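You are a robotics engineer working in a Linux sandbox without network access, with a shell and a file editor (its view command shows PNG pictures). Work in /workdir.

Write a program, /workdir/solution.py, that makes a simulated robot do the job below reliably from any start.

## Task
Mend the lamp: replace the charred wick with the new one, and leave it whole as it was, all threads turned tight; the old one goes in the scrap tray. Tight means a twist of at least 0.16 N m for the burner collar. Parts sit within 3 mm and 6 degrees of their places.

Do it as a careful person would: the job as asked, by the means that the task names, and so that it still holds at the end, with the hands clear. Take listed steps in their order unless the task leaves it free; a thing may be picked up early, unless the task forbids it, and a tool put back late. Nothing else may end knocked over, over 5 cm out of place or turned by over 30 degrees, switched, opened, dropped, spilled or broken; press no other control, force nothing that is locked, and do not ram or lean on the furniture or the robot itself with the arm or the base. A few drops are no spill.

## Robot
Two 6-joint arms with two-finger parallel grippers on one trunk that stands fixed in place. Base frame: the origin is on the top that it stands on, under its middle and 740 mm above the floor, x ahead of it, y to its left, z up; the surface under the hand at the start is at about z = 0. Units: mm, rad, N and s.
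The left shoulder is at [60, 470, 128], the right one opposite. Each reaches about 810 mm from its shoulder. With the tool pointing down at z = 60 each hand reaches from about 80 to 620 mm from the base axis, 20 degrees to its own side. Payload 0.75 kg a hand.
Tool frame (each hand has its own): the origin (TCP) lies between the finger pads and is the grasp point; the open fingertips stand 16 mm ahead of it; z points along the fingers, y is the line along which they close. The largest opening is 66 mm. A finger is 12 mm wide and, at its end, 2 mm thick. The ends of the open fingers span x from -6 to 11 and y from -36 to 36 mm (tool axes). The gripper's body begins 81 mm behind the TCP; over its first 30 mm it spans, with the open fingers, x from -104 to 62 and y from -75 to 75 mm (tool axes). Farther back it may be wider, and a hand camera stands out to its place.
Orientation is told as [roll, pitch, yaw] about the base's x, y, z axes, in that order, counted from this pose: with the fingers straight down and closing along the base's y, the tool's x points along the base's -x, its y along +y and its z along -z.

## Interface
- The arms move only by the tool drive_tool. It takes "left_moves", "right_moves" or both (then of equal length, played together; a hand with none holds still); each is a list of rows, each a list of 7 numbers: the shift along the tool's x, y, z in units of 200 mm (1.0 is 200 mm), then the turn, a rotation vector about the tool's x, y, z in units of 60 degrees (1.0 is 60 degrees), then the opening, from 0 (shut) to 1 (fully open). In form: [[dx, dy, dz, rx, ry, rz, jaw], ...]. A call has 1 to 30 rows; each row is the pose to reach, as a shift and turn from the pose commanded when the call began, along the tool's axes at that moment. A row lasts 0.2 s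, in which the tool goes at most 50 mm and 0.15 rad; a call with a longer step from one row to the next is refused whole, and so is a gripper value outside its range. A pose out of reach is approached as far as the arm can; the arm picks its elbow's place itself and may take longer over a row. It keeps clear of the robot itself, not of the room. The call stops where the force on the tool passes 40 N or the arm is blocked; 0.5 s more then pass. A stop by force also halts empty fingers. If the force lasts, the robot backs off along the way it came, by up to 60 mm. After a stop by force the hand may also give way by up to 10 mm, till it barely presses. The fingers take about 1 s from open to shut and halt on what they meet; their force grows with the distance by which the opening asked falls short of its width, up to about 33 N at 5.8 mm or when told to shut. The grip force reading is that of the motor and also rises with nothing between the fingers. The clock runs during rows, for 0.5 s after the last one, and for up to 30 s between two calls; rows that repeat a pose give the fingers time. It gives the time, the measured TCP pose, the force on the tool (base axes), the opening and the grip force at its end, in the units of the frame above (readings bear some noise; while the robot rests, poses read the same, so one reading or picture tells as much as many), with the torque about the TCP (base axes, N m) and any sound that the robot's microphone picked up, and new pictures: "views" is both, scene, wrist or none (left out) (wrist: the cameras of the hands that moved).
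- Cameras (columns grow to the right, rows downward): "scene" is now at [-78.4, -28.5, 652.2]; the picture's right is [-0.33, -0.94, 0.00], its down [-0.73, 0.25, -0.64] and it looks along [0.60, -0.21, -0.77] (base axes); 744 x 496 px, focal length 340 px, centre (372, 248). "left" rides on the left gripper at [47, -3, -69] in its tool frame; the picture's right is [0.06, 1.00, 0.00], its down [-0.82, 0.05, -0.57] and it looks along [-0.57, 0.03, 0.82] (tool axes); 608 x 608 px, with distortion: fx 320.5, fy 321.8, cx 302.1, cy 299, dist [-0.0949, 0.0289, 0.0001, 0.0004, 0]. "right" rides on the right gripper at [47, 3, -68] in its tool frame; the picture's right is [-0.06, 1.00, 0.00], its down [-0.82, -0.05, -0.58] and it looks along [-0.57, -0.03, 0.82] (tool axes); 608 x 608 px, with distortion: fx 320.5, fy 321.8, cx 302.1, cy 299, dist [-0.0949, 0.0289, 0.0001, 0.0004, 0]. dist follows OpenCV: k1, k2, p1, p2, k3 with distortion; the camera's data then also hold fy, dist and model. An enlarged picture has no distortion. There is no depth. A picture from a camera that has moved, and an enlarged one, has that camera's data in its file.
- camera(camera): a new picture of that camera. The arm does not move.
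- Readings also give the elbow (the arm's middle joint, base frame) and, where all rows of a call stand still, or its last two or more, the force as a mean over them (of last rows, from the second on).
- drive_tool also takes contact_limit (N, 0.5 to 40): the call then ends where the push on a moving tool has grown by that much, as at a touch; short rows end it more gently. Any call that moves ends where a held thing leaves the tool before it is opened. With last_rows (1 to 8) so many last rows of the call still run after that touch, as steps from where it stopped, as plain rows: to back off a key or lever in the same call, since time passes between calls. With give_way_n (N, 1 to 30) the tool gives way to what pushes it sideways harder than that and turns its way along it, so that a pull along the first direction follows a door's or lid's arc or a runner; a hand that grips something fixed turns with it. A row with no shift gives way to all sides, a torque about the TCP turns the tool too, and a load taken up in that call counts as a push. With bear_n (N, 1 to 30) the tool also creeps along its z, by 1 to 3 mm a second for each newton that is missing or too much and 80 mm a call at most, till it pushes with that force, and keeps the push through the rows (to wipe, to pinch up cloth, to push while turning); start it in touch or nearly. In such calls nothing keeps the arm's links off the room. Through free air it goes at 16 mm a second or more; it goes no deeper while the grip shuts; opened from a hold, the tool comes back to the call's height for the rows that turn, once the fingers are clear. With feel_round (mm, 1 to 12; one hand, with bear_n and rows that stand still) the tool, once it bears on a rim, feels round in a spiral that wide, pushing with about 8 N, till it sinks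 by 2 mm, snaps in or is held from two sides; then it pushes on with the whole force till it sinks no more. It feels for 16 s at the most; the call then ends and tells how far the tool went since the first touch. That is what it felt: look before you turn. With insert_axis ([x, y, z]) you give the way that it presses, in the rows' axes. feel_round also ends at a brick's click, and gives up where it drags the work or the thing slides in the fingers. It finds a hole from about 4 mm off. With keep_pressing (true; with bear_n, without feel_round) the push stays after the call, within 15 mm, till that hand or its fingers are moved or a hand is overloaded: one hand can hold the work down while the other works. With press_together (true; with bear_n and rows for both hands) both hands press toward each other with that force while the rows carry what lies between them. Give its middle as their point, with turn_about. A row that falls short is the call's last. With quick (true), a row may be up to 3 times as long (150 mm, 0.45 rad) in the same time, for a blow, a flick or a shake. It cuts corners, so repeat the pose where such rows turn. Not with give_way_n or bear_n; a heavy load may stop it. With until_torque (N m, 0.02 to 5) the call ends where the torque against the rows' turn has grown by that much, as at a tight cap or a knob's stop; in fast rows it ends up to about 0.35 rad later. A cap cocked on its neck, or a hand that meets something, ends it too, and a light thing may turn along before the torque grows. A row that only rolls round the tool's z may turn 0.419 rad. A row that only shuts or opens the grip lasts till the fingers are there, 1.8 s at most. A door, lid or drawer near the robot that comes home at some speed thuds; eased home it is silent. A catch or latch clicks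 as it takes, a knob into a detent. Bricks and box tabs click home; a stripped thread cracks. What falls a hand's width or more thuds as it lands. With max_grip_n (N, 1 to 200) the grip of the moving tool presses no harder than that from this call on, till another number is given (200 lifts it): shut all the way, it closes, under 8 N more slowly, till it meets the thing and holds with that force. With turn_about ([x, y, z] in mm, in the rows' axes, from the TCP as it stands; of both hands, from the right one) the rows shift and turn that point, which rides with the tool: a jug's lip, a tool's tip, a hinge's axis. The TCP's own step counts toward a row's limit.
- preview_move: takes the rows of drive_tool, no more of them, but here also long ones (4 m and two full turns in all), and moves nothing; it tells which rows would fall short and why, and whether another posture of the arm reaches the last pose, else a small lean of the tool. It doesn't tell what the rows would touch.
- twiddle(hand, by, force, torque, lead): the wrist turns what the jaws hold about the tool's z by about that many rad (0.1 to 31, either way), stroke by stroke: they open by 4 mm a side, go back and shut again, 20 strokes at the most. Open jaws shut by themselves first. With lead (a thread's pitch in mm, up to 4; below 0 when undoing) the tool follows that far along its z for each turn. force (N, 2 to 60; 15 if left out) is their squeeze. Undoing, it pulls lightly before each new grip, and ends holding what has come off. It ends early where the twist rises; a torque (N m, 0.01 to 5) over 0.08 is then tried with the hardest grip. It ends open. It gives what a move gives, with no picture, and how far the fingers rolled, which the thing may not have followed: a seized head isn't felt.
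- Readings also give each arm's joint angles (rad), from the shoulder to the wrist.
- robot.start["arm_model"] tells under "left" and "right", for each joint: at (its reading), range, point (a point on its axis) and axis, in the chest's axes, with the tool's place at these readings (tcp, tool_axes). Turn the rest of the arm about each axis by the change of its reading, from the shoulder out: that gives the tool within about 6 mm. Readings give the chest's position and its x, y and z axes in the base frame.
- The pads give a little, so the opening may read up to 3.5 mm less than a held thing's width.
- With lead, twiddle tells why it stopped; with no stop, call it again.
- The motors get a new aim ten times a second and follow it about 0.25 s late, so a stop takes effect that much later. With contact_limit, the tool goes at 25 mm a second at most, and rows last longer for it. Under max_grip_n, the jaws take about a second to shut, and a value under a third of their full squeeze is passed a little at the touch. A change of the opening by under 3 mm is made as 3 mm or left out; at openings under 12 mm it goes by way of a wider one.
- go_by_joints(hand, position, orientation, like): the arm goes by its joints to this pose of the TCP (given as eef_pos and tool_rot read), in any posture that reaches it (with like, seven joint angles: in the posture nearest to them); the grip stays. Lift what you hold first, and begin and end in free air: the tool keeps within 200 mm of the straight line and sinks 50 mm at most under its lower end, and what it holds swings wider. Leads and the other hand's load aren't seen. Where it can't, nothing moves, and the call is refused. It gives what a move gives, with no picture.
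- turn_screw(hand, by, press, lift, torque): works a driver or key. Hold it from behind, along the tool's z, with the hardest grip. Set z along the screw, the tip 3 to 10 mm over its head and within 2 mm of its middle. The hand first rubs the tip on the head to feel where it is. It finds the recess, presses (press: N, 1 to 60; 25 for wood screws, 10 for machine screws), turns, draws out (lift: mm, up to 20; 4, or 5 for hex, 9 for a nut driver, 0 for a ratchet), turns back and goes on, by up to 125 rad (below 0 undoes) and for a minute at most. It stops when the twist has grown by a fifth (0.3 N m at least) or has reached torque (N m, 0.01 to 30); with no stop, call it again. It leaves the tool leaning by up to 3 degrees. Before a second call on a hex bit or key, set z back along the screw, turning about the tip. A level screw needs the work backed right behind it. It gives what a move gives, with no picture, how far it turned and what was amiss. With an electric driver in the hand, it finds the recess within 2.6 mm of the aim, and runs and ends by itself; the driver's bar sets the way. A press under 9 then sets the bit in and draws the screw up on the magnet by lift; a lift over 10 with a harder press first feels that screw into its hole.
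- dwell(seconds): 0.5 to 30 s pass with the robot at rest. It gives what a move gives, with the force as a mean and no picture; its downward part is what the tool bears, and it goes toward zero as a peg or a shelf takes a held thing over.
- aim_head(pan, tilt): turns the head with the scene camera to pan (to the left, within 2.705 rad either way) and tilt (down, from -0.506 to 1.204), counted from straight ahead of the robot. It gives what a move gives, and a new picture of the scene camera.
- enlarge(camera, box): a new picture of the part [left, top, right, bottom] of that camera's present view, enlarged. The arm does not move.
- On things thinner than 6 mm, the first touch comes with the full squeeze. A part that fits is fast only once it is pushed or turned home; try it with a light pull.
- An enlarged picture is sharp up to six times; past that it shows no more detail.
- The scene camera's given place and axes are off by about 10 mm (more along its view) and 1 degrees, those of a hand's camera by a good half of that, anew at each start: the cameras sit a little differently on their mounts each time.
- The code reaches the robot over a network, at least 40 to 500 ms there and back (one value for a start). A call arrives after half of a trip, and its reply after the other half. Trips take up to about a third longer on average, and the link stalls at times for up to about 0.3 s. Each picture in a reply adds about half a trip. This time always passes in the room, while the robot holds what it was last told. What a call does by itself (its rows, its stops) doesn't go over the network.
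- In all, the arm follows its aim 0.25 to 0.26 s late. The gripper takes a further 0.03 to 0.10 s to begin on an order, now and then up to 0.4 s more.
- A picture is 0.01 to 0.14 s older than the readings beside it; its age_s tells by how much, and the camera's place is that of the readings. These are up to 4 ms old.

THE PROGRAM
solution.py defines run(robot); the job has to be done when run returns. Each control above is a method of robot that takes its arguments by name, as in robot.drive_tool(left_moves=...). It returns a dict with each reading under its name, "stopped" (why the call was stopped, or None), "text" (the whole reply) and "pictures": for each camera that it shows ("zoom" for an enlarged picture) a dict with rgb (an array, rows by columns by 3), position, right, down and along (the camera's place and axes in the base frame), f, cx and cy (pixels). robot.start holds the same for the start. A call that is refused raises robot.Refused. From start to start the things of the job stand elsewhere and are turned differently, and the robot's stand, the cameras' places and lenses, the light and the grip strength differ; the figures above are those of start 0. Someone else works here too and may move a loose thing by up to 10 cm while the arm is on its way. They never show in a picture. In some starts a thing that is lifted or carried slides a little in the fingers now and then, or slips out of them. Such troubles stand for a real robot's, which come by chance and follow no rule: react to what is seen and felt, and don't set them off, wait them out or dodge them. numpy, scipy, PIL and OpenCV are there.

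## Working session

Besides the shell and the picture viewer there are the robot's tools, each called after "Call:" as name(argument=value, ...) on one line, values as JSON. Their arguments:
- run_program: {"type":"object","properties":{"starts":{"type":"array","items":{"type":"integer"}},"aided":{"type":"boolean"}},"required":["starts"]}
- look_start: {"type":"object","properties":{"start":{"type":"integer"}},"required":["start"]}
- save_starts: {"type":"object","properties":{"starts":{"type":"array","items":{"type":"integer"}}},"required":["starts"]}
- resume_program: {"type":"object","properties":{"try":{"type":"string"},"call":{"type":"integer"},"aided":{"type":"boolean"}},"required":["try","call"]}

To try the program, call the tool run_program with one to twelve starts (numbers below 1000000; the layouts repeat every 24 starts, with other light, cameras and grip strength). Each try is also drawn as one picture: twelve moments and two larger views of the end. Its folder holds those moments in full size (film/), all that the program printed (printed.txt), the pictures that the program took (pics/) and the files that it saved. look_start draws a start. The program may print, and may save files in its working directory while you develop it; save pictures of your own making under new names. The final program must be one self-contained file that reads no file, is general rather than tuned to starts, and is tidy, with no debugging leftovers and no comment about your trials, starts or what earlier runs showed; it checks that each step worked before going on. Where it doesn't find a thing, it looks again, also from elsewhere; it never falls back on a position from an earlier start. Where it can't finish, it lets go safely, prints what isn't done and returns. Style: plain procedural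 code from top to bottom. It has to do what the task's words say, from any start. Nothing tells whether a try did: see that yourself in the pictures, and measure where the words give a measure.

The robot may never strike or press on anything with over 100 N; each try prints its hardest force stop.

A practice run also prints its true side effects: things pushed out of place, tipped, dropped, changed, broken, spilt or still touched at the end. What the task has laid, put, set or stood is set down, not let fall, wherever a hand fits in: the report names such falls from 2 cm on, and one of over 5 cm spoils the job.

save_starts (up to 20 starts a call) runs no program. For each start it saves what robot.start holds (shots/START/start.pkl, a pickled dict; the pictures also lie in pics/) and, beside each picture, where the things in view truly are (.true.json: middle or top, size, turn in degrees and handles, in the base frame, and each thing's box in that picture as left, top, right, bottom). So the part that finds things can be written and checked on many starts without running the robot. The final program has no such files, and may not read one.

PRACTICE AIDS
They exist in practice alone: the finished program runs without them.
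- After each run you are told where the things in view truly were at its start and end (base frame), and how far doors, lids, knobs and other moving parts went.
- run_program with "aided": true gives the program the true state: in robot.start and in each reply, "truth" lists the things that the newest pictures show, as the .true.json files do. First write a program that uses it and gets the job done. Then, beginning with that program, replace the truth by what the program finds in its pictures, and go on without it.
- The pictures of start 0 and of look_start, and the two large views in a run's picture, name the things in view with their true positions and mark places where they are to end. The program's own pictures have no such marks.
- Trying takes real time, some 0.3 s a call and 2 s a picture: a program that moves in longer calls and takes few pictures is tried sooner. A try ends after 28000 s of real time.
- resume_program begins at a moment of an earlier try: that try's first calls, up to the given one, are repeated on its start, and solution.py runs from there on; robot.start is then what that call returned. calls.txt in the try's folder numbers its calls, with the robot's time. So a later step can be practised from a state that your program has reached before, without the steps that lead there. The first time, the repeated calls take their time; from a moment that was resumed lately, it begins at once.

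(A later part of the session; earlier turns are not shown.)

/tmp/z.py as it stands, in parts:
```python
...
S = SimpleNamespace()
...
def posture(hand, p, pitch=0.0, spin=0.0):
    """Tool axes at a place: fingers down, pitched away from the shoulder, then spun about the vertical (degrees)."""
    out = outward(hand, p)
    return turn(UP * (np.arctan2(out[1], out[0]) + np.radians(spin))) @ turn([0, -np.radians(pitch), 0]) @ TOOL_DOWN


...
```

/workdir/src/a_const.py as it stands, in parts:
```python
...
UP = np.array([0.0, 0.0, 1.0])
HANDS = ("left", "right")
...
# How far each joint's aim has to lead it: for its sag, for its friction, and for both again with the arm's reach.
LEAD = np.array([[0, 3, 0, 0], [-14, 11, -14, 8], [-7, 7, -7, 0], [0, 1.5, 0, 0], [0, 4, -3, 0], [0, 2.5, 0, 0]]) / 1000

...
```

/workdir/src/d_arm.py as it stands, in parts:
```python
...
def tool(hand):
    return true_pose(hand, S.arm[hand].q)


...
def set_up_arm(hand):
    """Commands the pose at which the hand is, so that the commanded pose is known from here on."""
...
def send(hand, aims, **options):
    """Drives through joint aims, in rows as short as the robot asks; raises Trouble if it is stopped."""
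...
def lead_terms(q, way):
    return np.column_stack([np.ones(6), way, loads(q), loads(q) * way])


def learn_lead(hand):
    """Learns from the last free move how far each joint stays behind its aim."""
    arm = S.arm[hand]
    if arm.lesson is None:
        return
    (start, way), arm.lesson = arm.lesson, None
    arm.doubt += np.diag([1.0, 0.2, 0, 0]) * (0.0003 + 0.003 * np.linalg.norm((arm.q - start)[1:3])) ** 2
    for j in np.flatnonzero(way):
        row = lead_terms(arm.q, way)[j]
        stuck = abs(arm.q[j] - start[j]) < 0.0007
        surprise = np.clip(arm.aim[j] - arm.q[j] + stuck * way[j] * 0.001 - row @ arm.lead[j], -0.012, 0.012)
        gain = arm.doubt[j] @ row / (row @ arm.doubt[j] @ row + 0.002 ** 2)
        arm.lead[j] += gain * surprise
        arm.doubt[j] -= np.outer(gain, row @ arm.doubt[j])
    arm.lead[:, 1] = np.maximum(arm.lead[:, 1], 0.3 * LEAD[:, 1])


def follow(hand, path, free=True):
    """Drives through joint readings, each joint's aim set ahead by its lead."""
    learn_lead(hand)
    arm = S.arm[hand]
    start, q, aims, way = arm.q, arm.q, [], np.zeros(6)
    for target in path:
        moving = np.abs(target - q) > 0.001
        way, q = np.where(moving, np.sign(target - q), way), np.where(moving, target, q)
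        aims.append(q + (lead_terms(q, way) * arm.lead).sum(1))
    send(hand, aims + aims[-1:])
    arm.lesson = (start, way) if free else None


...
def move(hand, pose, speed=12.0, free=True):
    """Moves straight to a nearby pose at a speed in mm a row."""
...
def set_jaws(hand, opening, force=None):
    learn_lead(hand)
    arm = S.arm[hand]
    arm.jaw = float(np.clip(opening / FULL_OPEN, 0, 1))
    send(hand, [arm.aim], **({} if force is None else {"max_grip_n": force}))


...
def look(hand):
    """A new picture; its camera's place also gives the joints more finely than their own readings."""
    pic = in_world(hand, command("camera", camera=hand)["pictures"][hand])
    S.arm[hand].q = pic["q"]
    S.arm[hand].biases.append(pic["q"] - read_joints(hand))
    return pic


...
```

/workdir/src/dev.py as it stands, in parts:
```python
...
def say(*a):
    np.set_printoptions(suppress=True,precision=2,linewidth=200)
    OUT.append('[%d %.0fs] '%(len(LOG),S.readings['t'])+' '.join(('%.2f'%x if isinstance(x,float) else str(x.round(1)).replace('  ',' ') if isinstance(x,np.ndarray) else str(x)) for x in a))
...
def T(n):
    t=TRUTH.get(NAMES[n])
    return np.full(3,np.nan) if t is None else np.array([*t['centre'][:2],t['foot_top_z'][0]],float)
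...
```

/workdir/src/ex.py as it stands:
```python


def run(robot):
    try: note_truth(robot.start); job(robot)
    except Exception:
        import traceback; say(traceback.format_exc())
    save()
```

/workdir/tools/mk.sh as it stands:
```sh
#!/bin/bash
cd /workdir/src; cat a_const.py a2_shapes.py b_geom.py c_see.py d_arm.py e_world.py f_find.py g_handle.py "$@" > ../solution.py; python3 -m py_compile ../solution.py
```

```bash
cd /workdir/src
python3 - <<'E'
def sub(f,a,b,cnt=1):
    s=open(f).read(); assert a in s,(f,a); open(f,'w').write(s.replace(a,b,cnt))
sub('d_arm.py','''    send(hand, aims + aims[-1:])
    arm.lesson = (start, way) if free else None''','''    last = aims[-1]
    if MODE[0]: aims += [last + WIGGLE[0] * np.eye(6)[5], last]
    aims += [last]
    if MODE[0] > 1: aims += [q + (lead_terms(q, np.zeros(6)) * arm.lead).sum(1)]
    send(hand, aims)
    arm.lesson = (start, way, last) if free else None''')
sub('d_arm.py','(start, way), arm.lesson = arm.lesson, None','(start, way, aim), arm.lesson = arm.lesson, None')
sub('d_arm.py','np.clip(arm.aim[j] - arm.q[j] + stuck','np.clip(aim[j] - arm.q[j] + stuck')
sub('a_const.py','[-14, 11, -14, 8], [-7, 7, -7, 0], [0, 1.5, 0, 0], [0, 4, -3, 0], [0, 2.5, 0, 0]','[-16, 12, -13, 8], [-7, 7, -10, 0], [0, 1.5, 0, 0], [0, 3, 0, 0], [0, 2, 0, 0]')
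E
cat > x3.py <<'E'
MODE=[0]; WIGGLE=[0.04]
def job(robot):
    S.robot, S.readings, S.arm, S.things, S.leaflet = robot, robot.start, {}, {}, None
    for hand in HANDS: set_up_arm(hand)
    h='left'; arm=S.arm[h]; rng=np.random.default_rng(1)
    for P in ([560,450,130],[400,420,130]):
        P=np.array(P,float); ax=posture(h,P,0,0)
        move(h,(P,ax),25); look(h)
        if P[0]>500:
            o=[]
            for i in range(14):
                send(h,[arm.aim+.003*np.eye(6)[5]]); o.append(look(h)['q'][5])
            say('j6',np.diff(o)*1000)
        for mode in (2,1,0):
            MODE[0]=mode; M=[]
            for i in range(16):
                p=P+(UP*20 if i%4==0 else rng.normal(0,1.5,3))
                move(h,(p,ax),5); look(h); M.append(ax.T@(tool(h)[0]-p))
            M=np.array(M); say(P[0],'mode',mode,'rms',np.sqrt((M[3:]**2).mean(0))*10,'max',np.abs(M[3:]).max(0))
            p=tool(h)[0]; set_jaws(h,0,15); look(h); say('  close',ax.T@(tool(h)[0]-p)); set_jaws(h,66); look(h)
        say(arm.lead*1000)
E
../tools/mk.sh dev.py ex.py x3.py
```

```text
(no output)
```

Call:
run_program(starts=[26], aided=true)

```text
start 26: the program ran to its end; ended at 352 s after 250 calls; force stops 0; side effects: none; picture: runs/020_start26/film.png
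truly, at the start (base frame, mm): oil lamp base middle [231.0, 56.0, 71.0], turned -86.0 degrees; new wick middle [254.0, -74.0, 28.0], turned 91.0 degrees; flame spreader middle [231.0, 56.0, 142.0], turned -86.0 degrees; chimney gallery middle [231.0, 56.0, 111.0], turned -86.0 degrees; glass chimney middle [231.0, 56.0, 178.0], turned -86.0 degrees; burner collar middle [231.0, 56.0, 108.0], turned -86.0 degrees; charred wick middle [231.0, 56.0, 113.0], turned -86.0 degrees; scrap tray top [230.0, -264.0, 4.0], turned -115.0 degrees; spreader block middle [350.0, 220.0, 12.0], turned -90.0 degrees; scrap tray middle [230.0, -264.0, 15.0], turned -115.0 degrees; lamp leaflet middle [617.0, -32.0, 133.0], turned -87.0 degrees
truly, at the end (base frame, mm): oil lamp base middle [231.0, 56.0, 71.0], turned -86.0 degrees; new wick middle [254.0, -74.0, 28.0], turned 91.0 degrees; flame spreader middle [231.0, 56.0, 142.0], turned -86.0 degrees; chimney gallery middle [231.0, 56.0, 111.0], turned -86.0 degrees; glass chimney middle [231.0, 56.0, 178.0], turned -86.0 degrees; burner collar middle [231.0, 56.0, 108.0], turned -86.0 degrees; charred wick middle [231.0, 56.0, 113.0], turned -86.0 degrees; scrap tray top [230.0, -264.0, 4.0], turned -115.0 degrees; spreader block middle [350.0, 220.0, 12.0], turned -90.0 degrees; scrap tray middle [230.0, -264.0, 15.0], turned -115.0 degrees; lamp leaflet middle [617.0, -32.0, 133.0], turned -87.0 degrees
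```

```bash
cd /workdir; cat runs/020*/say.txt
```

```text
[32 30s] j6 [-0.1 0.  4.7 0.1 7.5 0.  5.3 0.  5.7 0.1 6.9 0.  6.8]
[64 81s] 560.00 mode 2 rms [5.4 8. 8.2] max [1.1 1.7 1.7]
[66 84s]   close [-0.  0.1 -0.5]
[100 135s] 560.00 mode 1 rms [ 6.8 5. 12.6] max [1.9 1.2 2.4]
[102 138s]   close [-0.1 0.3 -0.8]
[136 183s] 560.00 mode 0 rms [ 6.  7.6 15.1] max [1.3 1.4 2.6]
[138 186s]   close [-0.5 -0.8 0.7]
[140 189s] [[ 0.7  3.1  0.  0. ]
 [-19.3  9.9 -14.9  8. ]
 [ -5.3  8. -10.1  0. ]
 [ -0.3  1.4  0.  0. ]
 [ 0.8  4.  0.1  0. ]
 [ -0.5  2.  0.  0. ]]
[174 244s] 400.00 mode 2 rms [7.2 5.1 7.3] max [1.5 1. 1.6]
[176 247s]   close [-0.5 -0.1 0.2]
[210 297s] 400.00 mode 1 rms [6.9 5. 6.3] max [1.3 0.9 1.3]
[212 301s]   close [-0.8 0.1 -0.4]
[246 345s] 400.00 mode 0 rms [7.9 6.6 7.5] max [1.2 1.4 1.5]
[248 349s]   close [0.5 1.2 0.1]
[250 351s] [[ -0.9  3.2  0.  0. ]
 [-19.  11. -17.6  8.2]
 [ -5.1  7.4 -10.2  0.1]
 [ 0.6  1.5  0.  0. ]
 [ 2.4  4.2  0.1  0. ]
 [ -2.7  3.7  0.  0. ]]
```

```bash
cd /workdir
grep -h -B1 "PUT .* \(lamp\|block\) true" runs/018_start2[5678]/say.txt | grep "on host" | cut -c1-120; grep -h "find .* \(chimney\|old wick\)" runs/018_start2[5678]/say.txt | cut -c1-60 | awk '{print $1,$4,$5,$6,$7}' | tr '\n' ';'; cat tools/s1.py
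```

```text
[109 160s] on host spreader 0.62 h 5.95 aside 0.11 lean 0.21 true [351 220   6] y-96 t0
[287 421s] on host new wick 0.70 h 86.08 aside 0.89 lean 0.50 true [238  98  85] y-14 t0
[333 474s] on host collar 0.68 h 91.42 aside 0.37 lean 0.73 true [238  98  90] y-110 t0
[490 664s] on host spreader 0.73 h 122.34 aside 0.43 lean 0.40 true [237  99 123] y-92 t0
[540 725s] on host gallery 0.51 h 99.57 aside 0.07 lean 0.58 true [238  98  99] y-91 t0
[584 780s] on host chimney 0.42 h 103.21 aside 0.73 lean 0.33 true [239  97 103] y-91 t0
[112 199s] on host spreader 0.64 h 5.91 aside 0.13 lean 0.15 true [350 219   6] y-60 t0
[298 509s] on host new wick 0.74 h 85.20 aside 0.33 lean 0.36 true [231  56  85] y94 t0
[120 167s] on host spreader 0.66 h 5.95 aside 0.15 lean 0.25 true [400 269   6] y-92 t0
[339 467s] on host new wick 0.76 h 85.11 aside 0.72 lean 0.60 true [249 171  85] y-73 t0
[387 521s] on host collar 0.67 h 90.68 aside 0.44 lean 0.26 true [249 171  90] y-133 t0
[567 703s] on host spreader 0.74 h 122.51 aside 0.39 lean 0.60 true [248 171 123] y-120 t0
[623 768s] on host gallery 0.58 h 102.18 aside 0.34 lean 1.47 true [248 171 102] y-119 t0
[113 193s] on host spreader 0.66 h 5.61 aside 0.27 lean 0.10 true [401 270   6] y-99 t0
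[42 left chimney 0.30 [;[234 right old wick 0.72;[543 left chimney 0.31 [;[545 left chimney 0.30 [0.4;[547 left chimney 0.21 [-0.7;[49 left chimney 0.36 [;[251 right old wick 0.58;[51 left chimney 0.35 [;[251 left old wick 0.60;[263 right old wick 0.66;[265 right old wick 0.65;[267 right old wick 0.66;[286 right old wick 0.60;[626 left chimney 0.35 [;[628 left chimney 0.34 [-0.2;[630 left chimney 0.31 [-0.1;[632 left chimney 0.31 [0.3;[46 left chimney 0.46 [-0.3;[371 right old wick 0.72;from lib import *
import time
Z=build(); S=Z.S; ims=[]
for s in range(24,36):
    L=load(f'013_start{s}'); e=[e for e in L if e['name']=='aim_head'][0]
    sc=enter(Z,e); S.scene=sc; e['truth']=L[-1]['truth']
    zs={x['tag']:Z.prepared(raw(x)) for x in L if x['name']=='enlarge'}
    out=[]; t=time.time()
    for n in ('lamp','tray','block','new wick'):
        c=Z.likely_places(sc,n,np.array([300,50,0.]),400)
        o=c[0][1] if c else None; q=0
        if c and n in zs:
            Z.add_thing(n,o)
            if n=='lamp':
                for p in ('old wick','collar','spreader','gallery','chimney'): Z.add_thing(p,[0,0,Z.PARTS[p].seat],'lamp')
            f=Z.fit_thing(zs[n],n,o,12+Z.SHAPES[Z.shape_of(n)].top/6,n!='lamp'); q=f.quality; o=f.o
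            if s<28: ims.append(overlay(zs[n],f.edges,f.weights))
        if c: Z.add_thing(n,o)
        out.append('%s %s %s q%.2f %s'%(n[:3],np.round([x[0] for x in c],1),c and (c[0][1]-T(e,n))[:2].round(),q,c and (o-T(e,n)).round()))
    Z.find_leaflet(); lf=e['truth'].get('lamp leaflet')
    print(s,' | '.join(out),'| leaf',S.leaflet and (S.leaflet[0][:2].round(),round(np.degrees(np.arctan2(-S.leaflet[1][1],-S.leaflet[1][0]))-90),round(S.leaflet[2])),lf and (lf['centre'][:2],lf['yaw']),'%.1fs'%(time.time()-t))
sheet(ims,6,320)
```

```bash
cd /workdir; ls; wc -l src/*.py; cat tools/mk.sh
```

```text
__pycache__
old
pics
runs
shots
solution.py
src
start0
tools
view
   49 src/a2_shapes.py
   43 src/a_const.py
  130 src/b_geom.py
  222 src/c_see.py
  201 src/d_arm.py
   37 src/dev.py
  145 src/e_world.py
    7 src/ex.py
  231 src/f_find.py
  372 src/g_handle.py
    5 src/resume.py
   13 src/x1.py
   15 src/x2.py
   21 src/x3.py
 1491 total
#!/bin/bash
cd /workdir/src; cat a_const.py a2_shapes.py b_geom.py c_see.py d_arm.py e_world.py f_find.py g_handle.py "$@" > ../solution.py; python3 -m py_compile ../solution.py
```

```bash
cd /workdir; cat src/a_const.py src/a2_shapes.py src/b_geom.py
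```

```text
"""Mends an oil lamp: takes it apart, changes the wick and builds it up again.

All lengths are in mm. Every part is a turned shape, so it is found by fitting its known outline
to the edges in a picture. The hand cameras are calibrated on the fingers, and the arms on the lamp.
"""
from types import SimpleNamespace

import cv2
import numpy as np
from scipy.optimize import least_squares
from scipy.spatial.transform import Rotation

UP = np.array([0.0, 0.0, 1.0])
HANDS = ("left", "right")
SHOULDER = {"left": np.array([60.0, 470.0, 128.0]), "right": np.array([60.0, -470.0, 128.0])}
SIDE = {"left": -1.0, "right": 1.0}
UPPER_ARM, ELBOW_SKEW, FOREARM, HAND_LENGTH = 305.9, 0.1970, 300.0, 199.8
TOOL_DOWN = np.diag([-1.0, 1.0, -1.0])
JOINT_LIMITS = np.array([[-2.9, -1.6, 0.52, -1.4, 0.45, -2.9], [2.9, 1.17, 2.9, 1.4, 2.13, 2.9]])
ROBOT_FEET = [(0, 0, 62, 70), (0, 0, 38, 700), (60, 470, 112, 100), (60, -470, 112, 100)]
TRAVEL_ROOM = 28.0
FULL_OPEN = 66.0
HOVER = 20.0
STROKE = 220.0
THREAD_PITCH = 1.5
WRIST_STIFFNESS = 8.0

# Views of the lamp (mm back from it, height, pitch, spin) and of the table (x, y on the hand's own side, spin).
LAMP_VIEWS = [(180, 290, 5, 0), (280, 290, 15, 0), (180, 280, 10, 45), (180, 280, 10, -45), (200, 150, 10, 0),
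              (30, 300, 25, 0), (0, 205, 0, 0), (0, 205, 0, 85), (0, 205, 0, -85), (120, 200, 25, 0)]
SEARCH_VIEWS = [(400, 260, 0), (470, 100, 0), (200, 200, 0), (180, 30, 0), (330, -20, 0), (400, 450, 0), (400, 260, 60),
                (400, 120, -60)]

# How far each joint's aim has to lead it: for its sag, for its friction, and for both again with the arm's reach.
LEAD = np.array([[0, 3, 0, 0], [-16, 12, -13, 8], [-7, 7, -10, 0], [0, 1.5, 0, 0], [0, 3, 0, 0], [0, 2, 0, 0]]) / 1000

FAINT_EDGE = 15.0
EDGE_COLOURS = 290 * np.array([[0.48, 0.53, 0.70], [-0.72, -0.21, 0.66], [0.50, -0.82, 0.28]]).T * [0.9, 2.5, 2.5]

# Outline of one finger in the tool frame, y counted from its pad, and the samples on each edge.
FINGER = np.array([[16.08, 19.22, -24.11], [8.3, 2.33, 15.1], [8.37, 0.04, 15.68], [-1.56, -0.06, 15.61],
                   [-14.38, 3.49, -19.33], [-26.71, 6.91, -52.92], [-24.87, 7.57, -57.56], [-18.46, 7.96, -59.83]])
FINGER_SAMPLES = (24, 0, 8, 20, 24, 4, 4)

# Profiles (radius, height, mark), from the foot up the outside. A mark of 1 is a corner that shows
# as a line; -1 begins a stretch that hides other things but gives no edge of its own.
PROFILES = {
    "base": [(0, 0), (70, 0), (70, 4.8), (49.5, 14), (35.9, 24, -1), (36, 24.1), (59.8, 34.3), (63.7, 39.2),
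             (64.75, 59.2), (61.7, 66.1), (50, 73.9), (40.2, 80.4), (24, 85.5, -1), (0, 85)],
    "tube": [(0, 85, -1), (21, 85), (21, 92), (20, 93), (16.6, 93, 1), (16.6, 85.1, -1), (9, 85.1), (9, 138.8),
             (8, 141, 1), (5.1, 141, 1), (4, 140, 1), (4, 120, -1), (0, 120)],
    "wick": [(9.6, 0, -1), (16, 0, 1), (16, 5, 1), (12.5, 5, 1), (12.5, 55, 1), (9.6, 55, 1), (9.6, 0.1)],
    "collar": [(21.5, 0, -1), (26.87, 0, 1), (26.87, 14, 1), (15.5, 14), (15.5, 44), (14.5, 46), (13, 46, 1),
               (13, 8, -1), (21.5, 8)],
    "spreader": [(0, 0), (2.5, 0), (3.5, 2), (3.5, 18, -1), (10.5, 18, 1), (10.5, 32.2), (14.45, 34), (14.45, 36.2),
                 (13.9, 37), (0, 37)],
    "gallery": [(16, 0, 1), (29, 0, 1), (29, 14, -1), (29, 19, -1), (27.5, 19, -1), (24.6, 4, -1), (18.6, 4),
                (18.6, 14.15, 1), (16, 14.15, 1), (16, 0.1, 1), (16.1, 0.05)],
    "chimney": [(22, 0), (24, 0, 1), (23.9, 18), (26.3, 32), (28.8, 42), (29, 52), (28.2, 62), (24.7, 74), (21.8, 86),
                (21.1, 100), (20.2, 150, 1), (18.1, 150, 1), (18.1, 149)],
    "block": [(0, 0, -1), (29, 0, -1), (29, 24, -1), (4.5, 24, 1), (4.5, 4, -1), (0, 4)],
    "tray": [(0, 0, -1), (75, 0, -1), (75, 30, -1), (0, 30)],
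}

# The loose parts: the height at which they are gripped, their width there, the squeeze, the hand's pitches that suit,
# their height when seated on the lamp, and the heights at which their foot has to find its way over or into something.
PARTS = {
    "chimney": SimpleNamespace(grip=108, width=41, force=16, pitches=(20, 30), seat=103, entries=(160, 123)),
    "gallery": SimpleNamespace(grip=11, width=57.5, force=16, pitches=(0, 12), seat=99, entries=(160, 131)),
    "spreader": SimpleNamespace(grip=35, width=27.5, force=16, pitches=(15, 30, 0), seat=123, entries=(141,)),
    "collar": SimpleNamespace(grip=11, width=53, force=18, pitches=(0,), seat=85, entries=(141, 132)),
    "old wick": SimpleNamespace(grip=43, width=24, force=12, pitches=(0, 15, 30), seat=85, entries=(141,)),
    "new wick": SimpleNamespace(grip=43, width=24, force=12, pitches=(0, 15, 30), seat=85, entries=(141,)),
}
OBSTACLE_RADIUS = {"tube": 12, "block": 43, "tray": 86}
BLOCK_TOP, BLOCK_SEAT, TRAY_FLOOR, THREAD_START = 24.0, 6.0, 4.0, 90.3

# How things look: the radius and the heights of their coloured body, the least and the most of its redness,
# warmth and lightness against the table, and the share of their outline that a true fit finds.
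BRASS = (-0.15, 0.5, -9), (0.45, 9, 9)
WOOD = (-0.15, -0.22, -0.5), (0.15, 0.25, 0.4)
LOOKS = {
    "lamp": (62, 40, 70, (-9, -9, -9), (-0.3, 9, 9), 0.4),
    "tray": (67, 10, 20, (0.5, -9, -9), (9, 9, 9), 0.0),
    "block": (32, 10, 24, (-0.05, 0.17, -0.9), (0.35, 0.95, 9), 0.5),
    "new wick": (12.5, 8, 55, (-0.25, -0.9, -9), (0.1, -0.15, 9), 0.3),
    "old wick": (12.5, 8, 55, (-0.25, -0.9, -9), (0.3, -0.05, -0.1), 0.3),
    "chimney": (24, 10, 145, (-0.25, -0.8, -0.5), (0.1, -0.08, 9), 0.18),
    "gallery": (28, 3, 20, *BRASS, 0.35),
    "collar": (22, 5, 40, *BRASS, 0.35),
    "spreader": (13, 20, 37, *BRASS, 0.35),
}

S = SimpleNamespace()


class Trouble(Exception):
    """A step that could not be done."""


# ---------------------------------------------------------------- geometry

def unit(v):
    return v / np.maximum(np.linalg.norm(v, axis=-1, keepdims=True), 1e-12)


def turn(rotvec):
    return cv2.Rodrigues(np.asarray(rotvec, float))[0]


def rotvec(matrix):
    return Rotation.from_matrix(matrix).as_rotvec()


def across(axis):
    """Two unit vectors at right angles to an axis."""
    u = unit(np.cross([0.0, 1.0, 0.0] if abs(axis[1]) < 0.9 else [1.0, 0.0, 0.0], axis))
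    return u, np.cross(axis, u)


def at(xy, z):
    return np.array([xy[0], xy[1], z], float)


def gap(a, b):
    """Distance seen from above."""
    return float(np.hypot(a[0] - b[0], a[1] - b[1]))


def lean(axis, other=UP):
    """Angle between two directions in degrees."""
    return float(np.degrees(np.arccos(np.clip(axis @ other, -1, 1))))


def forward(hand, q):
    """TCP, tool axes and elbow for six joint angles."""
    side = SIDE[hand]
    out = np.array([np.cos(side * q[0]), np.sin(side * q[0]), 0.0])
    hinge = np.array([-out[1], out[0], 0.0])
    elbow = SHOULDER[hand] + UPPER_ARM * (out * np.sin(q[1] + ELBOW_SKEW) + UP * np.cos(q[1] + ELBOW_SKEW))
    fore = out * np.sin(q[1] + q[2]) + UP * np.cos(q[1] + q[2])
    hinge = turn(fore * side * q[3]) @ hinge
    z = turn(hinge * q[4]) @ fore
    y = turn(z * side * q[5]) @ hinge
    return elbow + FOREARM * fore + HAND_LENGTH * z, np.column_stack([np.cross(y, z), y, z]), elbow


def inverse(hand, p, axes):
    """Six joint angles for a tool pose, elbow up."""
    side, z = SIDE[hand], axes[:, 2]
    wrist = p - HAND_LENGTH * z - SHOULDER[hand]
    bearing, span = np.arctan2(wrist[1], wrist[0]), np.linalg.norm(wrist)
    slope = np.arctan2(np.hypot(wrist[0], wrist[1]), wrist[2])
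    upper = slope - np.arccos(min(1.0, (UPPER_ARM ** 2 + span ** 2 - FOREARM ** 2) / (2 * UPPER_ARM * span)))
    lower = slope + np.arccos(min(1.0, (FOREARM ** 2 + span ** 2 - UPPER_ARM ** 2) / (2 * FOREARM * span)))
    out = np.array([np.cos(bearing), np.sin(bearing), 0.0])
    hinge, fore = np.array([-out[1], out[0], 0.0]), out * np.sin(lower) + UP * np.cos(lower)
    bend = unit(np.cross(fore, z))
    bend = bend if bend @ hinge >= 0 else -bend
    return np.array([side * bearing, upper - ELBOW_SKEW, lower - upper + ELBOW_SKEW,
                     side * np.arctan2(np.cross(hinge, bend) @ fore, hinge @ bend),
                     np.arctan2(np.cross(fore, z) @ bend, fore @ z),
                     side * np.arctan2(np.cross(bend, axes[:, 1]) @ z, bend @ axes[:, 1])])


def outward(hand, p):
    """Level direction from a shoulder to a place."""
    return unit(at(p, 0) - at(SHOULDER[hand], 0))


def posture(hand, p, pitch=0.0, spin=0.0):
    """Tool axes at a place: fingers down, pitched away from the shoulder, then spun about the vertical (degrees)."""
    out = outward(hand, p)
    return turn(UP * (np.arctan2(out[1], out[0]) + np.radians(spin))) @ turn([0, -np.radians(pitch), 0]) @ TOOL_DOWN


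def swing_onto(a, b):
    """The shortest turn that takes one direction to another."""
    return turn(unit(np.cross(a, b)) * np.radians(lean(a, b)))


def project(pic, points):
    """Pixels of points in a picture."""
    d = np.asarray(points, float) - pic["position"]
    depth = np.maximum(d @ pic["along"], 1.0)
    x, y = d @ pic["right"] / depth, d @ pic["down"] / depth
    if pic.get("dist") is not None:
        k = pic["dist"]
        r2 = np.minimum(x * x + y * y, 2.5)
        g = 1 + k[0] * r2 + k[1] * r2 * r2
        x, y = (x * g + 2 * k[2] * x * y + k[3] * (r2 + 2 * x * x), y * g + k[2] * (r2 + 2 * y * y) + 2 * k[3] * x * y)
    return np.stack([pic["f"] * x + pic["cx"], pic.get("fy", pic["f"]) * y + pic["cy"]], -1)


def ray(pic, uv):
    """Directions in which pixels look."""
    uv = np.asarray(uv, float)
    x = x0 = (uv[..., 0] - pic["cx"]) / pic["f"]
    y = y0 = (uv[..., 1] - pic["cy"]) / pic.get("fy", pic["f"])
    if pic.get("dist") is not None:
        k = pic["dist"]
        for _ in range(10):
            r2 = x * x + y * y
            g = 1 + k[0] * r2 + k[1] * r2 * r2
            x, y = ((x0 - 2 * k[2] * x * y - k[3] * (r2 + 2 * x * x)) / g,
                    (y0 - k[2] * (r2 + 2 * y * y) - 2 * k[3] * x * y) / g)
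    return unit(x[..., None] * pic["right"] + y[..., None] * pic["down"] + pic["along"])


def on_level(pic, uv, z):
    """Where pixels meet the level plane at a height."""
    d = ray(pic, uv)
    return pic["position"] + d * ((z - pic["position"][2]) / np.minimum(d[..., 2:], -1e-3))


def placed(pic, position, axes):
    """The same picture with its camera at another pose."""
    return dict(pic, position=position, right=axes[:, 0], down=axes[:, 1], along=axes[:, 2])


def camera_axes(pic):
    return Rotation.from_matrix(np.column_stack([pic["right"], pic["down"], pic["along"]])).as_matrix()
```

```bash
cd /workdir; cat src/c_see.py
```

```text
# ---------------------------------------------------------------- fitting outlines to pictures

def make_shape(profile, clear=False):
    p = np.array([q[:2] for q in profile], float)
    low = p[:, 1].min() - 1
    solid = np.zeros((int((p[:, 1].max() - low + 1) * 4) + 1, int(p[:, 0].max() * 4) + 6), np.uint8)
    cv2.fillPoly(solid, [np.round((p - [0, low]) * 64).astype(np.int32)], 1, shift=4)
    solid = cv2.erode(solid, np.ones((3, 3), np.uint8), borderType=cv2.BORDER_REPLICATE)
    return SimpleNamespace(p=p, mark=[q[2] if len(q) > 2 else 0 for q in profile], solid=solid, low=low, clear=clear,
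                           radius=p[:, 0].max(), bottom=p[:, 1].min(), top=p[:, 1].max())


SHAPES = {name: make_shape(profile, name == "chimney") for name, profile in PROFILES.items()}


def outline(shape, o, a, eye, step):
    """Points on the silhouette and the corners of a shape at o with axis a, as seen from eye."""
    p, height = shape.p, (eye - o) @ a
    u = eye - o - height * a
    away = max(np.linalg.norm(u), 1e-6)
    u = u / away
    d = np.diff(p, axis=0)
    length = np.linalg.norm(d, axis=1)
    n = np.column_stack([d[:, 1], -d[:, 0]]) / length[:, None]
    rows = []
    for i in range(len(d)):
        if shape.mark[i] < 0:
            continue
        if n[i, 0] > 1e-6:
            cos = (n[i, 0] * p[i, 0] + n[i, 1] * (p[i, 1] - height)) / (n[i, 0] * away)
            count = max(1, int(length[i] / step))
            for sign in (1, -1) if abs(cos) < 1 else ():
                rows += [(i, (k + 0.5) / count, sign * np.arccos(cos), *n[i], 0) for k in range(count)]
        if i > 0 and p[i, 0] > 0:
            count = max(24, int(2 * np.pi * p[i, 0] / step))
            angle = (np.arange(count) + 0.5) / count * 2 * np.pi
            before, after = (n[j, 0] * (away * np.cos(angle) - p[i, 0]) + n[j, 1] * (height - p[i, 1]) > 0
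                             for j in (i - 1, i))
            convex = d[i - 1, 0] * d[i, 1] - d[i - 1, 1] * d[i, 0] > 0
            keep = ((before != after) & convex) | (before & after & (shape.mark[i] == 1))
            middle = unit(n[i - 1] + n[i])
            rows += [(i, 0, t, *middle, 1) for t in angle[keep]]
    q = np.array(rows, float).reshape(-1, 6)
    i = q[:, 0].astype(int)
    rz = p[i] + q[:, 1:2] * d[i]
    radial = np.cos(q[:, 2:3]) * u + np.sin(q[:, 2:3]) * np.cross(a, u)
    normal, round_ = q[:, 3:4] * radial + q[:, 4:5] * a, np.cross(a, radial)
    return {"P": o + rz[:, :1] * radial + rz[:, 1:] * a, "N": normal, "radial": radial, "i": i, "t": q[:, 1],
            "T": np.where(q[:, 5:6] > 0, round_, np.cross(normal, round_))}


def hidden(points, eye, shape, o, a):
    """Which points a shape hides from eye."""
    d = unit(eye - points)
    middle = o + a * (shape.bottom + shape.top) / 2
    ball = np.hypot(shape.radius, (shape.top - shape.bottom) / 2)
    nearest = ((middle - points) * d).sum(1)
    half = np.sqrt(np.maximum(ball ** 2 - ((middle - points) ** 2).sum(1) + nearest ** 2, 0))
    first, last = np.maximum(nearest - half, 0.3), np.minimum(nearest + half, np.linalg.norm(eye - points, axis=1))
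    meets = last > first
    t = first[meets, None] + (last - first)[meets, None] * np.linspace(0, 1, int(ball * 2) + 2)
    q, d = points[meets] - o, d[meets]
    z = (q @ a)[:, None] + t * (d @ a)[:, None]
    r = np.sqrt(np.maximum((q * q).sum(1)[:, None] + 2 * t * (q * d).sum(1)[:, None] + t * t - z * z, 0))
    rows, columns = shape.solid.shape
    meets[meets] = shape.solid[np.clip(((z - shape.low) * 4 + 0.5).astype(int), 0, rows - 1),
                               np.minimum((r * 4 + 0.5).astype(int), columns - 1)].any(1)
    return meets


def edge_points(pic, bodies, others=(), step=1.5):
    """The edges of bodies (name, origin, axis) that show in a picture; others and the fingers only hide."""
    eye = pic["position"]
    parts = [outline(SHAPES[name], o, a, eye, step) for name, o, a in bodies]
    for k, part in enumerate(parts):
        part["body"] = np.full(len(part["P"]), k)
    e = {key: np.concatenate([part[key] for part in parts]) for key in parts[0]}
    uv = project(pic, e["P"])
    rows, columns = pic["rgb"].shape[:2]
    ok = (uv > 3).all(1) & (uv < [columns - 4, rows - 4]).all(1) & ((e["P"] - eye) @ pic["along"] > 15)
    if pic.get("fingers") is not None:
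        ok[ok] = pic["fingers"][uv[ok, 1].astype(int), uv[ok, 0].astype(int)] == 0
    for k, (name, o, a) in enumerate([*bodies, *others]):
        test = ok & ~(SHAPES[name].clear & (e["body"] == k))
        ok[test] = ~hidden((e["P"] + 0.25 * e["N"])[test], eye, SHAPES[name], o, a)
    e = {key: value[ok] for key, value in e.items()}
    e["uv"] = uv[ok]
    n = unit(project(pic, e["P"] + 0.05 * e["T"]) - e["uv"])[:, ::-1] * [1, -1]
    e["n"] = n * np.where(((project(pic, e["P"] + 0.05 * e["N"]) - e["uv"]) * n).sum(1) < 0, -1, 1)[:, None]
    return e


def strips(image, e, reach):
    """The colours along each edge point's normal, every half pixel."""
    s = np.arange(-reach, reach + 0.25, 0.5)
    total = 0
    for k in (-1.2, 0, 1.2):
        q = (e["uv"][:, None] + k * e["n"][:, None, ::-1] * [1, -1] + s[None, :, None] * e["n"][:, None])
        q = q.astype(np.float32)
        total = total + cv2.remap(image, q[..., 0], q[..., 1], cv2.INTER_LINEAR, borderMode=cv2.BORDER_REPLICATE)
    return s, total / 3


def best_steps(s, rise, spread, trust=1.0):
    """For each strip, the offset of its likeliest step and a weight from 0 to 1."""
    g0, g1, g2 = rise[:, :-2], rise[:, 1:-1], rise[:, 2:]
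    place = s[2:-2] + 0.25 * np.clip((g0 - g2) / np.minimum(g0 - 2 * g1 + g2, -1e-6), -2, 2)
    like = ((g1 >= g0) & (g1 > g2) & (g1 > 0)) * g1 ** 2 / (g1 ** 2 + FAINT_EDGE ** 2)
    like = like * np.exp(-0.5 * (place / spread) ** 2) * trust
    best = np.arange(len(like)), like.argmax(1)
    return place[best], like[best] ** 2 / (like.sum(1) + 0.1)


def match(pic, e, spread):
    if not len(e["uv"]):
        return np.zeros(0), np.zeros(0)
    s, c = strips(pic["smooth"], e, 3 * spread + 2)
    return best_steps(s, np.linalg.norm(c[:, 2:] - c[:, :-2], axis=2), spread)


def gradients(pic, e):
    """Pixels that each edge point moves along its normal for a mm in x, y and z."""
    return np.stack([((project(pic, e["P"] + 0.05 * x) - e["uv"]) * e["n"]).sum(1) / 0.05 for x in np.eye(3)], 1)


def stack(shapes, o, a):
    """Bodies for shapes (name, height) on one axis."""
    return [(shape, o + a * height, a) for shape, height in shapes]


def refine(pic, shapes, o, a, others=(), slack=(30, 30, 30), tilt=6.0, spreads=(4, 3, 2, 1.2)):
    """Fits the pose of a stack of shapes. slack (mm) and tilt (degrees) say how far the first guess may be off."""
    o0, a0 = o, a
    prior = np.diag(1 / np.square([*slack, *np.radians(tilt) * np.ones(2)]))
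    for spread in np.repeat(spreads, 2) * max(1.0, pic["f"] / 800):
        e = edge_points(pic, stack(shapes, o, a), others)
        off, w = match(pic, e, spread)
        g, (u, v) = gradients(pic, e), across(a)
        moment, back = np.cross(e["P"] - o, g), np.cross(a, a0)
        jac = np.column_stack([g, moment @ u, moment @ v])
        weighted = jac.T * w / spread ** 2
        x = np.linalg.solve(weighted @ jac + prior, weighted @ off + prior @ [*(o0 - o), back @ u, back @ v])
        o, a = o + x[:3], turn(x[3] * u + x[4] * v) @ a
    return SimpleNamespace(o=o, a=a, quality=float(w.sum() / max(len(w), 20)), edges=e, weights=w)


def sweep(pic, shapes, o, a, reach, others=()):
    """The origin, on its level and within about reach (mm), at which a stack's outline meets most edges."""
    e = edge_points(pic, stack(shapes, o, a), others, 2.5)
    if len(e["uv"]) < 10:
        return o
    scale = pic["f"] / np.linalg.norm(e["P"].mean(0) - pic["position"])
    step = max(1.0, 0.7 * scale, reach * scale / 30)
    soft = cv2.GaussianBlur(pic["smooth"], (0, 0), step * 0.6)
    gx, gy = (cv2.Sobel(soft, cv2.CV_32F, *order) * step / 8 for order in ((1, 0), (0, 1)))
    xx, xy, yy = (gx * gx).sum(2), (gx * gy).sum(2), (gy * gy).sum(2)
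    field = np.dstack([xx - yy, 2 * xy, xx + yy]) / (xx + yy + 100)[..., None]
    ticks = np.arange(-reach, reach + 0.01, step / scale)
    shifts = np.stack(np.meshgrid(ticks, ticks, 0.0), -1).reshape(-1, 3)
    score = 0
    for point, n in zip(e["P"], e["n"]):
        x, y = np.clip(project(pic, point + shifts) + 0.5, 0, [len(xx[0]) - 1, len(xx) - 1]).astype(int).T
        score = score + np.maximum(field[y, x] @ [n[0] ** 2 - n[1] ** 2, 2 * n[0] * n[1], -0.3], 0)
    return o + shifts[score.argmax()]


def nominal_mount(hand):
    """The hand camera's place and axes in the tool frame, as the pictures give them."""
    swing = turn(UP * 0.06 * SIDE[hand])
    return swing @ [47.15, 0, -68.3], swing @ np.array([[0, -0.81915, -0.57358], [1, 0, 0], [0, -0.57358, 0.81915]])


def fit_mount(hand, pic, width, guess):
    """Fits the camera's true pose in the tool frame to the edges of the fingers."""
    points, along, sides = [], [], []
    for side in (1, -1):
        corners = (FINGER + [0, width / 2, 0]) * [1, side, 1]
        for i, count in enumerate(FINGER_SAMPLES):
            for k in range(count):
                points.append(corners[i] + (k + 1) / (count + 1) * (corners[i + 1] - corners[i]))
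                along.append(unit(corners[i + 1] - corners[i]))
                sides.append([-side, side])
    points, (position, axes) = np.array(points), nominal_mount(hand)
    x, prior = np.array([0, 0, 0, *guess], float), np.diag(1 / np.square([0.009] * 3 + [6.0] * 3))
    for spread in (16, 12, 9, 7, 5, 4, 3, 2, 2, 1.5, 1.2, 1, 1):
        view = placed(pic, position + x[3:], turn(x[:3]) @ axes)
        uv = project(view, points)
        n = unit(project(view, points + 0.05 * np.array(along)) - uv)[:, ::-1] * sides
        ok = (uv > 4).all(1) & (uv < len(pic["rgb"]) - 5).all(1)
        e = {"P": points[ok], "uv": uv[ok], "n": n[ok]}
        s, c = strips(pic["soft"], e, 3 * spread + 4)
        c = c.max(2)
        inside = np.column_stack([c[:, :1], c[:, :1], c[:, :-6]])
        off, w = best_steps(s, c[:, 2:] - c[:, :-2], spread, 1 / (1 + (inside / 90) ** 6))
        g = gradients(view, e)
        jac = -np.column_stack([np.cross(e["P"] - view["position"], g), g])
        x = x + np.linalg.solve((jac.T * w) @ jac / spread ** 2 + prior, (jac.T * w) @ off / spread ** 2 - prior @ x)
    return float(w.mean()), position + x[3:], turn(x[:3]) @ axes


def finger_mask(pic, p, axes, width):
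    """The pixels of a hand camera's picture that its own fingers cover."""
    mask = np.zeros(pic["rgb"].shape[:2], np.uint8)
    ring = np.vstack([[[20, 45, -30], [19, 28, -26]], FINGER, [[-5, 12, -62], [-5, 45, -55]]])
    ring = np.vstack([np.linspace(a, b, 8, endpoint=False) for a, b in zip(ring, np.roll(ring, -1, 0))])
    for side in (1, -1):
        uv = project(pic, p + ((ring + [0, width / 2, 0]) * [1, side, 1]) @ axes.T)
        cv2.fillPoly(mask, [np.round(np.clip(uv, -2e4, 2e4)).astype(np.int32)], 1)
    return cv2.dilate(mask, np.ones((7, 7), np.uint8))


def prepared(pic):
    """Adds to a picture its tints against the table, and an image in which hue counts for more than wood grain."""
    soft = cv2.GaussianBlur(pic["rgb"].astype(np.float32), (0, 0), 0.7)
    r, g, b = soft[::4, ::4].reshape(-1, 3).T
    wooden = (r > 1.2 * b) & (r < 2.5 * b) & (r > 0.98 * g) & (r < 1.45 * g) & (r > 60)
    wood = np.median(np.column_stack([r, g, b])[wooden], 0) if wooden.sum() > 200 else np.array([170.0, 135, 85])
    smooth = np.log(soft + 0.8 * wood.mean()) @ EDGE_COLOURS
    tint = np.log((soft + 8) / (wood + 8)) @ np.array([[1, -1, 0], [1, 0, -1], [1 / 3, 1 / 3, 1 / 3]]).T
    return dict(pic, soft=soft, tint=tint, smooth=smooth.astype(np.float32))
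```

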